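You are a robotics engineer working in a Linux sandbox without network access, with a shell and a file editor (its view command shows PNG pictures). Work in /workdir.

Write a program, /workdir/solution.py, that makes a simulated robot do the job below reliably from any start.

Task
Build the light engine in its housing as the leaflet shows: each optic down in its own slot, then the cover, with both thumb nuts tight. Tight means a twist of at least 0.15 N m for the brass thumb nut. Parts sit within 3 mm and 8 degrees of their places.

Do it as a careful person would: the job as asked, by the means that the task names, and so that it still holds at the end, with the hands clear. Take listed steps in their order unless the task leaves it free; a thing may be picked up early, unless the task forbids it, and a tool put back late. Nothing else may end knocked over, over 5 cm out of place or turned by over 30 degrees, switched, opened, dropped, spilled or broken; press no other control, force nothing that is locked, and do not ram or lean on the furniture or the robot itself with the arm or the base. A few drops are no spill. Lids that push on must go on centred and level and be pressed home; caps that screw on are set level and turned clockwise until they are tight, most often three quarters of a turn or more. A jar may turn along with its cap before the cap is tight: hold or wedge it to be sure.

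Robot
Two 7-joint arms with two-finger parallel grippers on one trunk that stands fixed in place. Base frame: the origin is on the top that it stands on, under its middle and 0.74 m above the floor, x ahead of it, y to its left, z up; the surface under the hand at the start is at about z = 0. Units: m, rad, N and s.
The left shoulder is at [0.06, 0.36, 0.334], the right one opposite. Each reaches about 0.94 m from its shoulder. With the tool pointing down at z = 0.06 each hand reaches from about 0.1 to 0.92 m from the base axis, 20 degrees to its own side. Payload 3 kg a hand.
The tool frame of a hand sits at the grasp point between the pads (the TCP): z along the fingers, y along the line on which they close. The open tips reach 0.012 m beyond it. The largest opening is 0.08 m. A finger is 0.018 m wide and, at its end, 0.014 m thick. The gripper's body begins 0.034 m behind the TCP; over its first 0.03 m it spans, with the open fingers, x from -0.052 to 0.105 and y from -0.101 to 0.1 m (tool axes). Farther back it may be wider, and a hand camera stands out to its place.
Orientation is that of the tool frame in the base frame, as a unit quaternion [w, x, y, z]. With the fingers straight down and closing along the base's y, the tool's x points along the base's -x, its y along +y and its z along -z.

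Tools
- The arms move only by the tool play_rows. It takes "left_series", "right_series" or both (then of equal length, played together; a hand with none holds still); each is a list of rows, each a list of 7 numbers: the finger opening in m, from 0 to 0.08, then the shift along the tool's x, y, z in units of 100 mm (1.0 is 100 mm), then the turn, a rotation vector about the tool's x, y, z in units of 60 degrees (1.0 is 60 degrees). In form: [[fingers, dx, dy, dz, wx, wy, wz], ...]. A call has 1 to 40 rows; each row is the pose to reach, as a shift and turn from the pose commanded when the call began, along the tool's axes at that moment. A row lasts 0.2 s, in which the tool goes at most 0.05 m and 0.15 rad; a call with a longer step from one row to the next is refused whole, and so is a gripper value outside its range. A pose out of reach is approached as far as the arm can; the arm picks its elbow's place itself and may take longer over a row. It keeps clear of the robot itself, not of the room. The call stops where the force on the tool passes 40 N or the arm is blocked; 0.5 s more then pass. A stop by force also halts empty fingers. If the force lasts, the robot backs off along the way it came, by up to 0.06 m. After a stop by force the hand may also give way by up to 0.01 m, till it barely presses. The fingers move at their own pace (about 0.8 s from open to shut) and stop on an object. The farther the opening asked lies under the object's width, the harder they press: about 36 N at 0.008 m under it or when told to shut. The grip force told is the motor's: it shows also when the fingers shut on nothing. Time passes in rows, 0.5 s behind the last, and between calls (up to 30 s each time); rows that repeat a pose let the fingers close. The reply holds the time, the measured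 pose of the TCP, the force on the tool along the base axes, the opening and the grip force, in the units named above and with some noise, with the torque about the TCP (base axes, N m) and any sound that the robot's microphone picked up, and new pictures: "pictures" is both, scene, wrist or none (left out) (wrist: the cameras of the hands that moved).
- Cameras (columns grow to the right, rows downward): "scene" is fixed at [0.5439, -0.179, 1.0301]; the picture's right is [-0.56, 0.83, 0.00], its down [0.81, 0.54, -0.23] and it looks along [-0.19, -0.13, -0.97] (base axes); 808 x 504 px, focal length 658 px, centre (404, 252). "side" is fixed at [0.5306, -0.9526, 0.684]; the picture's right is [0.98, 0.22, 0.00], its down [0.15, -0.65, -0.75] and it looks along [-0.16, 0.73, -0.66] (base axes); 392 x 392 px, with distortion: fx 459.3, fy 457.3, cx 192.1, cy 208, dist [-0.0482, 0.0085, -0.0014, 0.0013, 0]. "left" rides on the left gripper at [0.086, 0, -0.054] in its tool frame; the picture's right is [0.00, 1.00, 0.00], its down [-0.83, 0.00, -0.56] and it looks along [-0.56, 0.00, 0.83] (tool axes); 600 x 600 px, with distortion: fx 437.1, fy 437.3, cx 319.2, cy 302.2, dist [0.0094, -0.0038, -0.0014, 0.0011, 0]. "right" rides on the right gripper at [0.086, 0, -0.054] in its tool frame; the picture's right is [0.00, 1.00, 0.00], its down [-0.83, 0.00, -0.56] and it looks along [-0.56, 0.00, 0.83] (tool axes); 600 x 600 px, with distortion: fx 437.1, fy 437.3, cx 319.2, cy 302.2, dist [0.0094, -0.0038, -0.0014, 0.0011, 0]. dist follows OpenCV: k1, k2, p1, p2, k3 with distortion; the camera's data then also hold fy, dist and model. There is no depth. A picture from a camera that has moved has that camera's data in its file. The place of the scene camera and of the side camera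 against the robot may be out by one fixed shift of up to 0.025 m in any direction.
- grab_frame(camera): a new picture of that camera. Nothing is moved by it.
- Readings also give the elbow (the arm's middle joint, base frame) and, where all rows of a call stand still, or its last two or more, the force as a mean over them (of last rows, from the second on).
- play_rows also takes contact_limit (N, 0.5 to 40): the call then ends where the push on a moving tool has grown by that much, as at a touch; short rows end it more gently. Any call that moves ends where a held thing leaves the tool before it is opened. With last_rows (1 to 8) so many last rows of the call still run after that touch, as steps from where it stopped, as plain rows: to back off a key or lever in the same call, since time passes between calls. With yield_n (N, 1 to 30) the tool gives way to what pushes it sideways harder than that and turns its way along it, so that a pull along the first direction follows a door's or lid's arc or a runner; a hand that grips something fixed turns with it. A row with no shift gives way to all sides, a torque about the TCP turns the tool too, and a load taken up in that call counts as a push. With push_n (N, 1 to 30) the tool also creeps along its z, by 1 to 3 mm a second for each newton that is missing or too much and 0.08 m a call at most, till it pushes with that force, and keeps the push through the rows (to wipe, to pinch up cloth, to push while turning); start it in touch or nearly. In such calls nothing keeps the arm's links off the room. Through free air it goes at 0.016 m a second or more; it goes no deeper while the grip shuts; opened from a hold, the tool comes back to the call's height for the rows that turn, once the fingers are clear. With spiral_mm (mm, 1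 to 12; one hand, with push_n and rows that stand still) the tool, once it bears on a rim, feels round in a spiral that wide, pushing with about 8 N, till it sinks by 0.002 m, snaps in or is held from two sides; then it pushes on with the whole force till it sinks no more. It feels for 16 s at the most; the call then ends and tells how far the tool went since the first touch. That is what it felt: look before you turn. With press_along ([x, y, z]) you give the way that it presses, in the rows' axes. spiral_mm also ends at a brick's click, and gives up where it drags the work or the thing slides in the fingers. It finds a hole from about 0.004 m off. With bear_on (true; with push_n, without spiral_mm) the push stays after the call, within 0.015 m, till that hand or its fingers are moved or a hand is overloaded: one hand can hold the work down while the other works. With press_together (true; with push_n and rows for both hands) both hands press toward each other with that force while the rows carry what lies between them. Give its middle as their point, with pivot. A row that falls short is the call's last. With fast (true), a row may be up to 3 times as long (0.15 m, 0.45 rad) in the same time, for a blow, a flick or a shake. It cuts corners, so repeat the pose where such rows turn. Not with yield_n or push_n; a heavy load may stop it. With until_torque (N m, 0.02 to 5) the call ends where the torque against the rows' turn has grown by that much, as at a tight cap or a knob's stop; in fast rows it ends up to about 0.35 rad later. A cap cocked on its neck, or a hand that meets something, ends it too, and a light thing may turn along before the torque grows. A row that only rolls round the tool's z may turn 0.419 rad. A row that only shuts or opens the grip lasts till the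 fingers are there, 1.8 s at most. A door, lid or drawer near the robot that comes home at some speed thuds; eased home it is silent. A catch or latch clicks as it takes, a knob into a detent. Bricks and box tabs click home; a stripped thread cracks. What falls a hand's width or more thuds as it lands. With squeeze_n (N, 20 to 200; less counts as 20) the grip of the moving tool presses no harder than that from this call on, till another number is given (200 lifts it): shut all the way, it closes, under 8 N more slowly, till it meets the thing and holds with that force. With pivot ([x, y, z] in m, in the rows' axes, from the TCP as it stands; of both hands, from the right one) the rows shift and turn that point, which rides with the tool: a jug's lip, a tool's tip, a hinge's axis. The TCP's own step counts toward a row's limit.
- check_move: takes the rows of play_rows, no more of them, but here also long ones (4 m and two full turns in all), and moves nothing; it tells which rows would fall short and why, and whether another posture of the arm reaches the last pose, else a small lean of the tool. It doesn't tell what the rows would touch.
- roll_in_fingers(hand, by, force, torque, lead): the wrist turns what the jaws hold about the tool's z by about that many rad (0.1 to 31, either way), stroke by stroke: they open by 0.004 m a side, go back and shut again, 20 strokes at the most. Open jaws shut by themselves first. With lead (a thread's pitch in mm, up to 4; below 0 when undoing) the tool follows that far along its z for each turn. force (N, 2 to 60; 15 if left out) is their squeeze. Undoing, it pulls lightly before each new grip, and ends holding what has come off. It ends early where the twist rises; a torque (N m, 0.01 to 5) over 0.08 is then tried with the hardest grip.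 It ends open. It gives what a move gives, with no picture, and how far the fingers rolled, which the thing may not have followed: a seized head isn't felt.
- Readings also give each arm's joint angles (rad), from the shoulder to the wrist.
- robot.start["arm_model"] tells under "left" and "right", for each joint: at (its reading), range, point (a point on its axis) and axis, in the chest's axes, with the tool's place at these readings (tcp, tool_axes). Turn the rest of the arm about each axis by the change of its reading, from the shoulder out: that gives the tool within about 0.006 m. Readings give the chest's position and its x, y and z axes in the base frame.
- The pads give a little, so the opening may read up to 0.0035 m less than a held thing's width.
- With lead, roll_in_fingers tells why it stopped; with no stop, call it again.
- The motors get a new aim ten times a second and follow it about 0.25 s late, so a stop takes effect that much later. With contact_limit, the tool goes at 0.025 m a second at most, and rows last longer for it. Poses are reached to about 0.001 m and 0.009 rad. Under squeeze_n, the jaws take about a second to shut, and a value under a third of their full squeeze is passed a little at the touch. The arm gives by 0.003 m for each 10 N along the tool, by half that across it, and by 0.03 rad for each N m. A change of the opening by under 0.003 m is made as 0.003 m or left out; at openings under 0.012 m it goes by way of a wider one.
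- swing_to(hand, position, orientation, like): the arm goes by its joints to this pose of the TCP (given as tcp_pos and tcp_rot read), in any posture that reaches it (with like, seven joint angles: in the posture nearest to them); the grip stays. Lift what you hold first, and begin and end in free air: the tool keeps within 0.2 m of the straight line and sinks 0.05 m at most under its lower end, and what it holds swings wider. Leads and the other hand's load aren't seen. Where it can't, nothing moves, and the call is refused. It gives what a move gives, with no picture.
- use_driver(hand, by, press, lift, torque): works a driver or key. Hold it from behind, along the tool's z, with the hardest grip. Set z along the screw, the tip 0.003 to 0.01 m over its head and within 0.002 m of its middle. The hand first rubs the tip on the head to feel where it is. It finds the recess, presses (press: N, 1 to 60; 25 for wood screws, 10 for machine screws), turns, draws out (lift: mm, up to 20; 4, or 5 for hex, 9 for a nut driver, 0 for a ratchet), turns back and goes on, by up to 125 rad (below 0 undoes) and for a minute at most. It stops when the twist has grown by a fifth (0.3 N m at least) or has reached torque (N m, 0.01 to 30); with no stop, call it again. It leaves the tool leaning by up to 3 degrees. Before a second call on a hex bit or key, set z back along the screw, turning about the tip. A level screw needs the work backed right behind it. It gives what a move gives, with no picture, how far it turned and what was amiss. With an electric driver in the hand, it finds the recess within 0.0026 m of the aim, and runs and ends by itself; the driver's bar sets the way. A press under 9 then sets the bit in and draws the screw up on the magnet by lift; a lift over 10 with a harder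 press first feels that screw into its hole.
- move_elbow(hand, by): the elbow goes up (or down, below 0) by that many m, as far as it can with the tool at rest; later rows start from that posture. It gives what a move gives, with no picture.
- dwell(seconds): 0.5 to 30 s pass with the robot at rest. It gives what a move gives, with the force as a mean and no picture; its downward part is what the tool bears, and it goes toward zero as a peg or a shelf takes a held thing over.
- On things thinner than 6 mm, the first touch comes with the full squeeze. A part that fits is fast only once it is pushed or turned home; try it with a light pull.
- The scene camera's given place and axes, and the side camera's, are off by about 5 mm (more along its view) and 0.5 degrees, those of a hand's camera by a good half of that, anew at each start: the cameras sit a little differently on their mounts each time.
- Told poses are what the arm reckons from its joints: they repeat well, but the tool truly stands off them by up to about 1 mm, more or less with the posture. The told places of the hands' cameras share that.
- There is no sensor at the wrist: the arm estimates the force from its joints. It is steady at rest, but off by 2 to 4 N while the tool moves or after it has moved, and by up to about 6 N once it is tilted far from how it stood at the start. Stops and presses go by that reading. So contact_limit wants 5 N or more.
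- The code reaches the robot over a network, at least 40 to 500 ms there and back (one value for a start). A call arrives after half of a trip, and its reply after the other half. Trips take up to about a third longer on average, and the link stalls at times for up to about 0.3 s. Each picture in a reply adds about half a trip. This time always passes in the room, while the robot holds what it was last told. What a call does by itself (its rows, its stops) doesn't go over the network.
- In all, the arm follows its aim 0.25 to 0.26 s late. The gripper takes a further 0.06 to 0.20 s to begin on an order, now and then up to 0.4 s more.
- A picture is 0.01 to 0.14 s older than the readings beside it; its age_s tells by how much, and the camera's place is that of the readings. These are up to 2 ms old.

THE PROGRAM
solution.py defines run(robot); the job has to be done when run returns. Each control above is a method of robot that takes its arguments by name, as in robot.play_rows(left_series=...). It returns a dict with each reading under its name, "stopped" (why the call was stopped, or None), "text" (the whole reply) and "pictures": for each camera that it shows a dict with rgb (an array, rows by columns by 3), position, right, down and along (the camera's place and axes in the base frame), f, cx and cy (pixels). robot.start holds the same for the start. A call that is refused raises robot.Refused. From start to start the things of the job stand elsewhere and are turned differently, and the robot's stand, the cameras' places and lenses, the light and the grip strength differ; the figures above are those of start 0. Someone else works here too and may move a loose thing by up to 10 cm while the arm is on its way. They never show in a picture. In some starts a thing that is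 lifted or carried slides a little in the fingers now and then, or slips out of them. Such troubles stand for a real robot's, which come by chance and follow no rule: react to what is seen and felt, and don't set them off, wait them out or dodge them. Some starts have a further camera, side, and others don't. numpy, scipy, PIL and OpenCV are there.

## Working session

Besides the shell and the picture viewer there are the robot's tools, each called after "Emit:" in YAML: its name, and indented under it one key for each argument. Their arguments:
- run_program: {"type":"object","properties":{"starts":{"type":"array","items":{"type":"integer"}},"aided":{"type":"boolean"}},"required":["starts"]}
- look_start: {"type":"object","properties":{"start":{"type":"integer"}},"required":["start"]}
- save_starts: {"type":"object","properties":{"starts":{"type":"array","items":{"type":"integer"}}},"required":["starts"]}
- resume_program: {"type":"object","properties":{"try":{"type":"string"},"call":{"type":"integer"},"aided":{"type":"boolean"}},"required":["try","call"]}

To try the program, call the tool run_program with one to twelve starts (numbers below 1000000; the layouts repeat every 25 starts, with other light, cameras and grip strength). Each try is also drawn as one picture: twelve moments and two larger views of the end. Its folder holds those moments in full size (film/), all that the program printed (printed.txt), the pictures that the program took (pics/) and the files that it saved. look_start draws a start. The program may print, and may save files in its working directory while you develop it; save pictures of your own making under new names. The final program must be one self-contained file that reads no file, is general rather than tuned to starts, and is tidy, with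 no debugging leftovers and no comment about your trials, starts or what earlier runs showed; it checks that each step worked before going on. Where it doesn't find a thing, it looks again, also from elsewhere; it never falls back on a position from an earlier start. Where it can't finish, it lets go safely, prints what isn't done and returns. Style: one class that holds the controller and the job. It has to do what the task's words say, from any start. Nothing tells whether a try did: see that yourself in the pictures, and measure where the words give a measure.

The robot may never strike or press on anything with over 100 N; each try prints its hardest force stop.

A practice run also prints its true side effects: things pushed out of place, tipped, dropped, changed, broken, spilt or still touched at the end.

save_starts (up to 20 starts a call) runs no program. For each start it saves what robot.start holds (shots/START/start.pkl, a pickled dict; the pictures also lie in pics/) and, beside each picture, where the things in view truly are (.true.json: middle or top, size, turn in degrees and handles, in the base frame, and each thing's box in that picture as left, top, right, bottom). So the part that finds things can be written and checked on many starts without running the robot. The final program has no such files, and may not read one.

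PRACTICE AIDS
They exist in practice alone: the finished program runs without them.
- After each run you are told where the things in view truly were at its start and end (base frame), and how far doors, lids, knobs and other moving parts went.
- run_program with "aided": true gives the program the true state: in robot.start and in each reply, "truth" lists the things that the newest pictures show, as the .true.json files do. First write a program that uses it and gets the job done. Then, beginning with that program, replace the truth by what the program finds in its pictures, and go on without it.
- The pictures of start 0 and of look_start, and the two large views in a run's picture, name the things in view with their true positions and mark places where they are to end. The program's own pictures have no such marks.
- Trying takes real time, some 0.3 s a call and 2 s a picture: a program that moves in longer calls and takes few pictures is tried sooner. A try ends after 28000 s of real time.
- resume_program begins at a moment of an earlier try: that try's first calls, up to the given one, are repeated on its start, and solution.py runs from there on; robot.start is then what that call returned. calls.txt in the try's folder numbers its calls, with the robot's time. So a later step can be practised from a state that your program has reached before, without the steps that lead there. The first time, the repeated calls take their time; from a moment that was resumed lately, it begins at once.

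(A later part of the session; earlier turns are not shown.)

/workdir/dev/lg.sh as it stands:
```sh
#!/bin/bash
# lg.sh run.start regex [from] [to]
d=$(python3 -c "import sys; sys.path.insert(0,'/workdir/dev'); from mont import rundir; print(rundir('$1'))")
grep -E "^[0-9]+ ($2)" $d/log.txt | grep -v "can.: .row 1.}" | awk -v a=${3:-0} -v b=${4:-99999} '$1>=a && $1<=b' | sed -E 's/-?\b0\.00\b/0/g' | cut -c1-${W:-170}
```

Emit:
run_program:
  starts: [15,11,14,22,38,42,43,26,27,34]

```text
start 15: the program ran to its end; ended at 1323 s after 636 calls; force stops 0; side effects: none; picture: runs/037_start15/film.png
truly, at the start (base frame, m): ultraviolet filter middle [0.606, -0.372, 0.027], turned -54.0 degrees; lens array middle [0.528, -0.428, 0.027], turned -54.0 degrees; lens array middle [0.592, -0.463, 0.027], turned -54.0 degrees; polarising converter middle [0.67, -0.407, 0.027], turned -54.0 degrees; condenser middle [0.514, -0.519, 0.027], turned -54.0 degrees; yellow colour splitter middle [0.566, -0.482, 0.027], turned -54.0 degrees; pink colour splitter middle [0.554, -0.409, 0.027], turned -54.0 degrees; fold mirror middle [0.476, -0.465, 0.027], turned -54.0 degrees; fold mirror middle [0.644, -0.426, 0.027], turned -54.0 degrees; fold mirror middle [0.632, -0.353, 0.027], turned -54.0 degrees; relay lens middle [0.58, -0.391, 0.027], turned -54.0 degrees; blue picture panel middle [0.618, -0.444, 0.034], turned -54.0 degrees; green picture panel middle [0.502, -0.447, 0.034], turned -54.0 degrees; red picture panel middle [0.54, -0.5, 0.034], turned -54.0 degrees; cross prism middle [0.091, -0.202, 0.017], turned 147.0 degrees; flanged objective middle [0.241, -0.185, 0.02], turned 23.0 degrees
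truly, at the end (base frame, m): ultraviolet filter middle [0.279, -0.1, 0.031], turned 45.0 degrees; lens array middle [0.297, -0.117, 0.031], turned 45.0 degrees; lens array middle [0.313, -0.134, 0.031], turned 45.0 degrees; polarising converter middle [0.33, -0.151, 0.031], turned 45.0 degrees; condenser middle [0.349, -0.169, 0.031], turned 45.0 degrees; yellow colour splitter middle [0.379, -0.2, 0.031], turned -90.0 degrees; pink colour splitter middle [0.417, -0.237, 0.031], turned -90.0 degrees; fold mirror middle [0.331, -0.247, 0.031], turned -90.0 degrees; fold mirror middle [0.454, -0.274, 0.031], turned -90.0 degrees; fold mirror middle [0.406, -0.323, 0.031], turned 0.0 degrees; relay lens middle [0.43, -0.299, 0.031], turned -45.0 degrees; blue picture panel middle [0.352, -0.268, 0.038], turned 45.0 degrees; green picture panel middle [0.386, -0.268, 0.038], turned -45.0 degrees; red picture panel middle [0.385, -0.302, 0.038], turned 45.0 degrees; cross prism middle [0.368, -0.285, 0.029], turned 135.0 degrees; flanged objective middle [0.331, -0.322, 0.032], turned -45.0 degrees
All optics sit in their slots, the cover is on and both thumb nuts are tight.

start 11: the program ran to its end; ended at 1955 s after 810 calls; force stops 0; side effects: none; picture: runs/037_start11/film.png
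truly, at the start (base frame, m): ultraviolet filter middle [0.545, -0.29, 0.027], turned -48.0 degrees; lens array middle [0.473, -0.353, 0.027], turned -48.0 degrees; lens array middle [0.541, -0.381, 0.027], turned -48.0 degrees; polarising converter middle [0.612, -0.318, 0.027], turned -48.0 degrees; condenser middle [0.469, -0.445, 0.027], turned -48.0 degrees; yellow colour splitter middle [0.517, -0.403, 0.027], turned -48.0 degrees; pink colour splitter middle [0.497, -0.332, 0.027], turned -48.0 degrees; fold mirror middle [0.425, -0.396, 0.027], turned -48.0 degrees; fold mirror middle [0.588, -0.339, 0.027], turned -48.0 degrees; fold mirror middle [0.568, -0.268, 0.027], turned -48.0 degrees; relay lens middle [0.521, -0.311, 0.027], turned -48.0 degrees; blue picture panel middle [0.565, -0.36, 0.034], turned -48.0 degrees; green picture panel middle [0.449, -0.375, 0.034], turned -48.0 degrees; red picture panel middle [0.493, -0.424, 0.034], turned -48.0 degrees; cross prism middle [0.349, -0.375, 0.017], turned -9.0 degrees; flanged objective middle [0.356, -0.05, 0.02], turned -139.0 degrees
truly, at the end (base frame, m): ultraviolet filter middle [0.209, -0.029, 0.031], turned 45.0 degrees; lens array middle [0.226, -0.046, 0.031], turned 45.0 degrees; lens array middle [0.242, -0.063, 0.031], turned 45.0 degrees; polarising converter middle [0.26, -0.08, 0.031], turned 45.0 degrees; condenser middle [0.278, -0.098, 0.031], turned 45.0 degrees; yellow colour splitter middle [0.309, -0.129, 0.031], turned 90.0 degrees; pink colour splitter middle [0.345, -0.167, 0.031], turned -90.0 degrees; fold mirror middle [0.26, -0.177, 0.031], turned 90.0 degrees; fold mirror middle [0.383, -0.204, 0.031], turned -90.0 degrees; fold mirror middle [0.335, -0.252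, 0.031], turned 0.0 degrees; relay lens middle [0.359, -0.228, 0.031], turned -45.0 degrees; blue picture panel middle [0.28, -0.197, 0.038], turned 45.0 degrees; green picture panel middle [0.315, -0.197, 0.038], turned -45.0 degrees; red picture panel middle [0.315, -0.232, 0.038], turned 46.0 degrees; cross prism middle [0.298, -0.214, 0.029], turned 45.0 degrees; flanged objective middle [0.26, -0.252, 0.032], turned -45.0 degrees
All optics sit in their slots, the cover is on and both thumb nuts are tight.

start 14: the program ran to its end; ended at 1945 s after 843 calls; force stops 0; side effects: none; picture: runs/037_start14/film.png
truly, at the start (base frame, m): ultraviolet filter middle [0.582, -0.378, 0.027], turned -78.0 degrees; lens array middle [0.488, -0.397, 0.027], turned -78.0 degrees; lens array middle [0.533, -0.455, 0.027], turned -78.0 degrees; polarising converter middle [0.627, -0.436, 0.027], turned -78.0 degrees; condenser middle [0.439, -0.475, 0.027], turned -78.0 degrees; yellow colour splitter middle [0.501, -0.462, 0.027], turned -78.0 degrees; pink colour splitter middle [0.519, -0.391, 0.027], turned -78.0 degrees; fold mirror middle [0.425, -0.411, 0.027], turned -78.0 degrees; fold mirror middle [0.595, -0.442, 0.027], turned -78.0 degrees; fold mirror middle [0.613, -0.371, 0.027], turned -78.0 degrees; relay lens middle [0.55, -0.384, 0.027], turned -78.0 degrees; blue picture panel middle [0.564, -0.449, 0.034], turned -78.0 degrees; green picture panel middle [0.456, -0.404, 0.034], turned -78.0 degrees; red picture panel middle [0.47, -0.468, 0.034], turned -78.0 degrees; cross prism middle [0.229, -0.416, 0.017], turned 65.0 degrees; flanged objective middle [0.161, -0.246, 0.02], turned -81.0 degrees
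truly, at the end (base frame, m): ultraviolet filter middle [0.42, -0.59, 0.019], turned -90.0 degrees; lens array middle [0.416, -0.08, 0.019], turned -30.0 degrees; lens array middle [0.163, -0.122, 0.019], turned 0.0 degrees; polarising converter middle [0.225, 0.153, 0.019], turned -60.0 degrees; condenser middle [0.438, -0.475, 0.027], turned -78.0 degrees; yellow colour splitter middle [-0.007, -0.125, 0.019], turned 0.0 degrees; pink colour splitter middle [0.481, -0.143, 0.019], turned 31.0 degrees; fold mirror middle [0.295, -0.212, 0.031], turned -90.0 degrees; fold mirror middle [0.419, -0.239, 0.031], turned -90.0 degrees; fold mirror middle [0.37, -0.287, 0.031], turned 0.0 degrees; relay lens middle [0.565, -0.185, 0.019], turned -78.0 degrees; blue picture panel middle [0.316, -0.232, 0.038], turned -135.0 degrees; green picture panel middle [0.35, -0.233, 0.038], turned -45.0 degrees; red picture panel middle [0.35, -0.267, 0.038], turned 45.0 degrees; cross prism middle [0.333, -0.25, 0.029], turned 45.0 degrees; flanged objective middle [0.161, -0.246, 0.02], turned -81.0 degrees
Stopped: the relay lens was moved too often. Not done: relay lens, pink splitter, yellow splitter, lens array, lens array, ultraviolet filter, condenser, converter, objective, cover, nut, nut.

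start 22: the program ran to its end; ended at 1374 s after 602 calls; force stops 0; side effects: none; picture: runs/037_start22/film.png
truly, at the start (base frame, m): ultraviolet filter middle [0.526, -0.386, 0.027], turned -48.0 degrees; lens array middle [0.455, -0.45, 0.027], turned -48.0 degrees; lens array middle [0.523, -0.478, 0.027], turned -48.0 degrees; polarising converter middle [0.594, -0.413, 0.027], turned -48.0 degrees; condenser middle [0.452, -0.542, 0.027], turned -48.0 degrees; yellow colour splitter middle [0.499, -0.499, 0.027], turned -48.0 degrees; pink colour splitter middle [0.479, -0.429, 0.027], turned -48.0 degrees; fold mirror middle [0.407, -0.493, 0.027], turned -48.0 degrees; fold mirror middle [0.57, -0.435, 0.027], turned -48.0 degrees; fold mirror middle [0.55, -0.365, 0.027], turned -48.0 degrees; relay lens middle [0.502, -0.408, 0.027], turned -48.0 degrees; blue picture panel middle [0.547, -0.456, 0.034], turned -48.0 degrees; green picture panel middle [0.431, -0.472, 0.034], turned -48.0 degrees; red picture panel middle [0.476, -0.521, 0.034], turned -48.0 degrees; cross prism middle [0.258, -0.213, 0.017], turned 112.0 degrees; flanged objective middle [0.156, -0.143, 0.02], turned -44.0 degrees
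truly, at the end (base frame, m): ultraviolet filter middle [0.279, -0.1, 0.031], turned 45.0 degrees; lens array middle [0.297, -0.117, 0.031], turned 45.0 degrees; lens array middle [0.314, -0.134, 0.031], turned 45.0 degrees; polarising converter middle [0.331, -0.151, 0.031], turned 45.0 degrees; condenser middle [0.349, -0.169, 0.031], turned 45.0 degrees; yellow colour splitter middle [0.379, -0.2, 0.031], turned -90.0 degrees; pink colour splitter middle [0.416, -0.237, 0.031], turned -90.0 degrees; fold mirror middle [0.331, -0.248, 0.031], turned 90.0 degrees; fold mirror middle [0.454, -0.274, 0.031], turned -90.0 degrees; fold mirror middle [0.406, -0.323, 0.031], turned 0.0 degrees; relay lens middle [0.43, -0.299, 0.031], turned -45.0 degrees; blue picture panel middle [0.351, -0.268, 0.038], turned 45.0 degrees; green picture panel middle [0.385, -0.268, 0.038], turned -45.0 degrees; red picture panel middle [0.385, -0.303, 0.038], turned 45.0 degrees; cross prism middle [0.368, -0.285, 0.029], turned 135.0 degrees; flanged objective middle [0.331, -0.322, 0.032], turned -44.0 degrees
All optics sit in their slots, the cover is on and both thumb nuts are tight.

start 38: the program ran to its end; ended at 3440 s after 1335 calls; force stops 0; side effects: none; picture: runs/037_start38/film.png
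truly, at the start (base frame, m): ultraviolet filter middle [0.562, -0.328, 0.027], turned -59.0 degrees; lens array middle [0.48, -0.377, 0.027], turned -59.0 degrees; lens array middle [0.541, -0.417, 0.027], turned -59.0 degrees; polarising converter middle [0.623, -0.367, 0.027], turned -59.0 degrees; condenser middle [0.459, -0.467, 0.027], turned -59.0 degrees; yellow colour splitter middle [0.514, -0.434, 0.027], turned -59.0 degrees; pink colour splitter middle [0.507, -0.361, 0.027], turned -59.0 degrees; fold mirror middle [0.425, -0.411, 0.027], turned -59.0 degrees; fold mirror middle [0.596, -0.384, 0.027], turned -59.0 degrees; fold mirror middle [0.589, -0.311, 0.027], turned -59.0 degrees; relay lens middle [0.534, -0.344, 0.027], turned -59.0 degrees; blue picture panel middle [0.569, -0.401, 0.034], turned -59.0 degrees; green picture panel middle [0.452, -0.394, 0.034], turned -59.0 degrees; red picture panel middle [0.487, -0.45, 0.034], turned -59.0 degrees; cross prism middle [0.45, -0.115, 0.017], turned -63.0 degrees; flanged objective middle [0.056, 0.098, 0.02], turned -177.0 degrees
truly, at the end (base frame, m): ultraviolet filter middle [0.244, -0.064, 0.031], turned -135.0 degrees; lens array middle [0.261, -0.082, 0.031], turned 45.0 degrees; lens array middle [0.278, -0.098, 0.031], turned 45.0 degrees; polarising converter middle [0.295, -0.115, 0.031], turned 45.0 degrees; condenser middle [0.313, -0.134, 0.031], turned 45.0 degrees; yellow colour splitter middle [0.344, -0.164, 0.031], turned -90.0 degrees; pink colour splitter middle [0.381, -0.202, 0.031], turned -90.0 degrees; fold mirror middle [0.296, -0.212, 0.031], turned -90.0 degrees; fold mirror middle [0.419, -0.239, 0.031], turned -90.0 degrees; fold mirror middle [0.37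, -0.287, 0.031], turned 0.0 degrees; relay lens middle [0.394, -0.263, 0.031], turned -45.0 degrees; blue picture panel middle [0.316, -0.233, 0.038], turned 45.0 degrees; green picture panel middle [0.35, -0.233, 0.038], turned -45.0 degrees; red picture panel middle [0.35, -0.267, 0.038], turned 44.0 degrees; cross prism middle [0.333, -0.249, 0.029], turned -135.0 degrees; flanged objective middle [0.295, -0.287, 0.032], turned -45.0 degrees
solution.py:1572: UserWarning: Gimbal lock detected. Setting third angle to zero since it is not possible to uniquely determine all angles.
  yield self.plan(takes, [pose @ inv(rest) @ end for pose in poses if serves(pose)])
All optics sit in their slots, the cover is on and both thumb nuts are tight.

start 42: the program ran to its end; ended at 7380 s after 9789 calls; force stops 0; side effects: none; picture: runs/037_start42/film.png
truly, at the start (base frame, m): ultraviolet filter middle [0.598, -0.373, 0.027], turned -52.0 degrees; lens array middle [0.522, -0.431, 0.027], turned -52.0 degrees; lens array middle [0.588, -0.464, 0.027], turned -52.0 degrees; polarising converter middle [0.664, -0.405, 0.027], turned -52.0 degrees; condenser middle [0.512, -0.523, 0.027], turned -52.0 degrees; yellow colour splitter middle [0.563, -0.484, 0.027], turned -52.0 degrees; pink colour splitter middle [0.547, -0.412, 0.027], turned -52.0 degrees; fold mirror middle [0.472, -0.471, 0.027], turned -52.0 degrees; fold mirror middle [0.638, -0.425, 0.027], turned -52.0 degrees; fold mirror middle [0.623, -0.353, 0.027], turned -52.0 degrees; relay lens middle [0.573, -0.392, 0.027], turned -52.0 degrees; blue picture panel middle [0.613, -0.444, 0.034], turned -52.0 degrees; green picture panel middle [0.497, -0.451, 0.034],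 turned -52.0 degrees; red picture panel middle [0.537, -0.503, 0.034], turned -52.0 degrees; cross prism middle [0.254, -0.345, 0.017], turned 71.0 degrees; flanged objective middle [0.207, -0.203, 0.02], turned 166.0 degrees
truly, at the end (base frame, m): ultraviolet filter middle [0.279, -0.099, 0.031], turned 46.0 degrees; lens array middle [0.297, -0.117, 0.031], turned 45.0 degrees; lens array middle [0.313, -0.133, 0.031], turned 45.0 degrees; polarising converter middle [0.331, -0.151, 0.031], turned 45.0 degrees; condenser middle [0.349, -0.169, 0.031], turned 45.0 degrees; yellow colour splitter middle [0.379, -0.199, 0.031], turned -90.0 degrees; pink colour splitter middle [0.416, -0.237, 0.031], turned -90.0 degrees; fold mirror middle [0.331, -0.248, 0.031], turned -90.0 degrees; fold mirror middle [0.454, -0.275, 0.031], turned -90.0 degrees; fold mirror middle [0.406, -0.322, 0.031], turned 0.0 degrees; relay lens middle [0.43, -0.298, 0.031], turned -44.0 degrees; blue picture panel middle [0.352, -0.268, 0.038], turned 45.0 degrees; green picture panel middle [0.386, -0.268, 0.038], turned -45.0 degrees; red picture panel middle [0.386, -0.302, 0.038], turned 45.0 degrees; cross prism middle [0.369, -0.285, 0.029], turned 45.0 degrees; flanged objective middle [0.331, -0.322, 0.032], turned -44.0 degrees
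Stopped: no hand can get at the nut. Not done: nut.

start 43: the program ran to its end; ended at 1576 s after 645 calls; force stops 0; side effects: none; picture: runs/037_start43/film.png
truly, at the start (base frame, m): ultraviolet filter middle [0.526, -0.409, 0.027], turned -14.0 degrees; lens array middle [0.503, -0.502, 0.027], turned -14.0 degrees; lens array middle [0.575, -0.487, 0.027], turned -14.0 degrees; polarising converter middle [0.598, -0.394, 0.027], turned -14.0 degrees; condenser middle [0.552, -0.58, 0.027], turned -14.0 degrees; yellow colour splitter middle [0.567, -0.518, 0.027], turned -14.0 degrees; pink colour splitter middle [0.511, -0.471, 0.027], turned -14.0 degrees; fold mirror middle [0.487, -0.564, 0.027], turned -14.0 degrees; fold mirror middle [0.59, -0.425, 0.027], turned -14.0 degrees; fold mirror middle [0.534, -0.378, 0.027], turned -14.0 degrees; relay lens middle [0.518, -0.44, 0.027], turned -14.0 degrees; blue picture panel middle [0.582, -0.456, 0.034], turned -14.0 degrees; green picture panel middle [0.495, -0.533, 0.034], turned -14.0 degrees; red picture panel middle [0.559, -0.549, 0.034], turned -14.0 degrees; cross prism middle [0.372, -0.431, 0.017], turned 2.0 degrees; flanged objective middle [0.2, -0.383, 0.02], turned -11.0 degrees
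truly, at the end (base frame, m): ultraviolet filter middle [0.279, -0.1, 0.031], turned 45.0 degrees; lens array middle [0.296, -0.116, 0.031], turned 45.0 degrees; lens array middle [0.314, -0.134, 0.031], turned 45.0 degrees; polarising converter middle [0.331, -0.151, 0.031], turned 45.0 degrees; condenser middle [0.349, -0.169, 0.031], turned 45.0 degrees; yellow colour splitter middle [0.379, -0.199, 0.031], turned 90.0 degrees; pink colour splitter middle [0.417, -0.237, 0.031], turned 90.0 degrees; fold mirror middle [0.331, -0.247, 0.031], turned 90.0 degrees; fold mirror middle [0.454, -0.274, 0.031], turned 90.0 degrees; fold mirror middle [0.406, -0.323, 0.031], turned 0.0 degrees; relay lens middle [0.43, -0.299, 0.031], turned -45.0 degrees; blue picture panel middle [0.352, -0.268, 0.038], turned 45.0 degrees; green picture panel middle [0.385, -0.268, 0.038], turned -45.0 degrees; red picture panel middle [0.386, -0.302, 0.038], turned 45.0 degrees; cross prism middle [0.369, -0.285, 0.029], turned 45.0 degrees; flanged objective middle [0.331, -0.322, 0.032], turned -44.0 degrees
All optics sit in their slots, the cover is on and both thumb nuts are tight.

start 26: the simulator could not run this start; take another

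start 27: the program ran to its end; ended at 1436 s after 625 calls; force stops 1, the hardest at 40 N; side effects: none; picture: runs/037_start27/film.png
truly, at the start (base frame, m): ultraviolet filter middle [0.504, -0.415, 0.027], turned -68.0 degrees; lens array middle [0.415, -0.451, 0.027], turned -68.0 degrees; lens array middle [0.469, -0.5, 0.027], turned -68.0 degrees; polarising converter middle [0.558, -0.465, 0.027], turned -68.0 degrees; condenser middle [0.38, -0.536, 0.027], turned -68.0 degrees; yellow colour splitter middle [0.439, -0.512, 0.027], turned -68.0 degrees; pink colour splitter middle [0.444, -0.439, 0.027], turned -68.0 degrees; fold mirror middle [0.355, -0.474, 0.027], turned -68.0 degrees; fold mirror middle [0.528, -0.477, 0.027], turned -68.0 degrees; fold mirror middle [0.534, -0.404, 0.027], turned -68.0 degrees; relay lens middle [0.474, -0.427, 0.027], turned -68.0 degrees; blue picture panel middle [0.499, -0.489, 0.034], turned -68.0 degrees; green picture panel middle [0.385, -0.463, 0.034], turned -68.0 degrees; red picture panel middle [0.409, -0.524, 0.034], turned -68.0 degrees; cross prism middle [0.512, -0.19, 0.017], turned -15.0 degrees; flanged objective middle [0.538, -0.257, 0.02], turned 114.0 degrees
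truly, at the end (base frame, m): ultraviolet filter middle [0.28, -0.1, 0.031], turned 45.0 degrees; lens array middle [0.297, -0.117, 0.031], turned 45.0 degrees; lens array middle [0.313, -0.134, 0.031], turned 45.0 degrees; polarising converter middle [0.331, -0.151, 0.031], turned 45.0 degrees; condenser middle [0.349, -0.169, 0.031], turned 45.0 degrees; yellow colour splitter middle [0.379, -0.2, 0.031], turned -90.0 degrees; pink colour splitter middle [0.417, -0.237, 0.031], turned -90.0 degrees; fold mirror middle [0.331, -0.248, 0.031], turned 90.0 degrees; fold mirror middle [0.454, -0.275, 0.031], turned -90.0 degrees; fold mirror middle [0.406, -0.322, 0.031], turned 0.0 degrees; relay lens middle [0.43, -0.299, 0.031], turned -45.0 degrees; blue picture panel middle [0.352, -0.268, 0.038], turned 45.0 degrees; green picture panel middle [0.386, -0.268, 0.038], turned -45.0 degrees; red picture panel middle [0.385, -0.302, 0.038], turned 45.0 degrees; cross prism middle [0.369, -0.285, 0.029], turned 45.0 degrees; flanged objective middle [0.331, -0.323, 0.032], turned -45.0 degrees
All optics sit in their slots, the cover is on and both thumb nuts are tight.

start 34: the program ran to its end; ended at 2731 s after 1118 calls; force stops 0; side effects: none; picture: runs/037_start34/film.png
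truly, at the start (base frame, m): ultraviolet filter middle [0.55, -0.403, 0.027], turned -66.0 degrees; lens array middle [0.462, -0.443, 0.027], turned -66.0 degrees; lens array middle [0.519, -0.489, 0.027], turned -66.0 degrees; polarising converter middle [0.606, -0.45, 0.027], turned -66.0 degrees; condenser middle [0.431, -0.529, 0.027], turned -66.0 degrees; yellow colour splitter middle [0.49, -0.503, 0.027], turned -66.0 degrees; pink colour splitter middle [0.491, -0.429, 0.027], turned -66.0 degrees; fold mirror middle [0.404, -0.469, 0.027], turned -66.0 degrees; fold mirror middle [0.577, -0.463, 0.027], turned -66.0 degrees; fold mirror middle [0.579, -0.39, 0.027], turned -66.0 degrees; relay lens middle [0.521, -0.416, 0.027], turned -66.0 degrees; blue picture panel middle [0.548, -0.476, 0.034], turned -66.0 degrees; green picture panel middle [0.433, -0.456, 0.034], turned -66.0 degrees; red picture panel middle [0.461, -0.516, 0.034], turned -66.0 degrees; cross prism middle [0.115, -0.201, 0.017], turned 54.0 degrees; flanged objective middle [0.04, -0.133, 0.02], turned 26.0 degrees
truly, at the end (base frame, m): ultraviolet filter middle [0.279, -0.1, 0.031], turned 45.0 degrees; lens array middle [0.296, -0.117, 0.031], turned 45.0 degrees; lens array middle [0.313, -0.133, 0.031], turned -135.0 degrees; polarising converter middle [0.33, -0.151, 0.031], turned 45.0 degrees; condenser middle [0.349, -0.169, 0.031], turned 45.0 degrees; yellow colour splitter middle [0.379, -0.2, 0.031], turned -90.0 degrees; pink colour splitter middle [0.417, -0.237, 0.031], turned -90.0 degrees; fold mirror middle [0.331, -0.248, 0.031], turned -90.0 degrees; fold mirror middle [0.454, -0.274, 0.031], turned -90.0 degrees; fold mirror middle [0.406, -0.323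, 0.031], turned 0.0 degrees; relay lens middle [0.43, -0.298, 0.031], turned -45.0 degrees; blue picture panel middle [0.351, -0.268, 0.038], turned 45.0 degrees; green picture panel middle [0.385, -0.268, 0.038], turned -45.0 degrees; red picture panel middle [0.385, -0.302, 0.038], turned 45.0 degrees; cross prism middle [0.368, -0.285, 0.029], turned 45.0 degrees; flanged objective middle [0.331, -0.322, 0.032], turned -45.0 degrees
All optics sit in their slots, the cover is on and both thumb nuts are tight.
```

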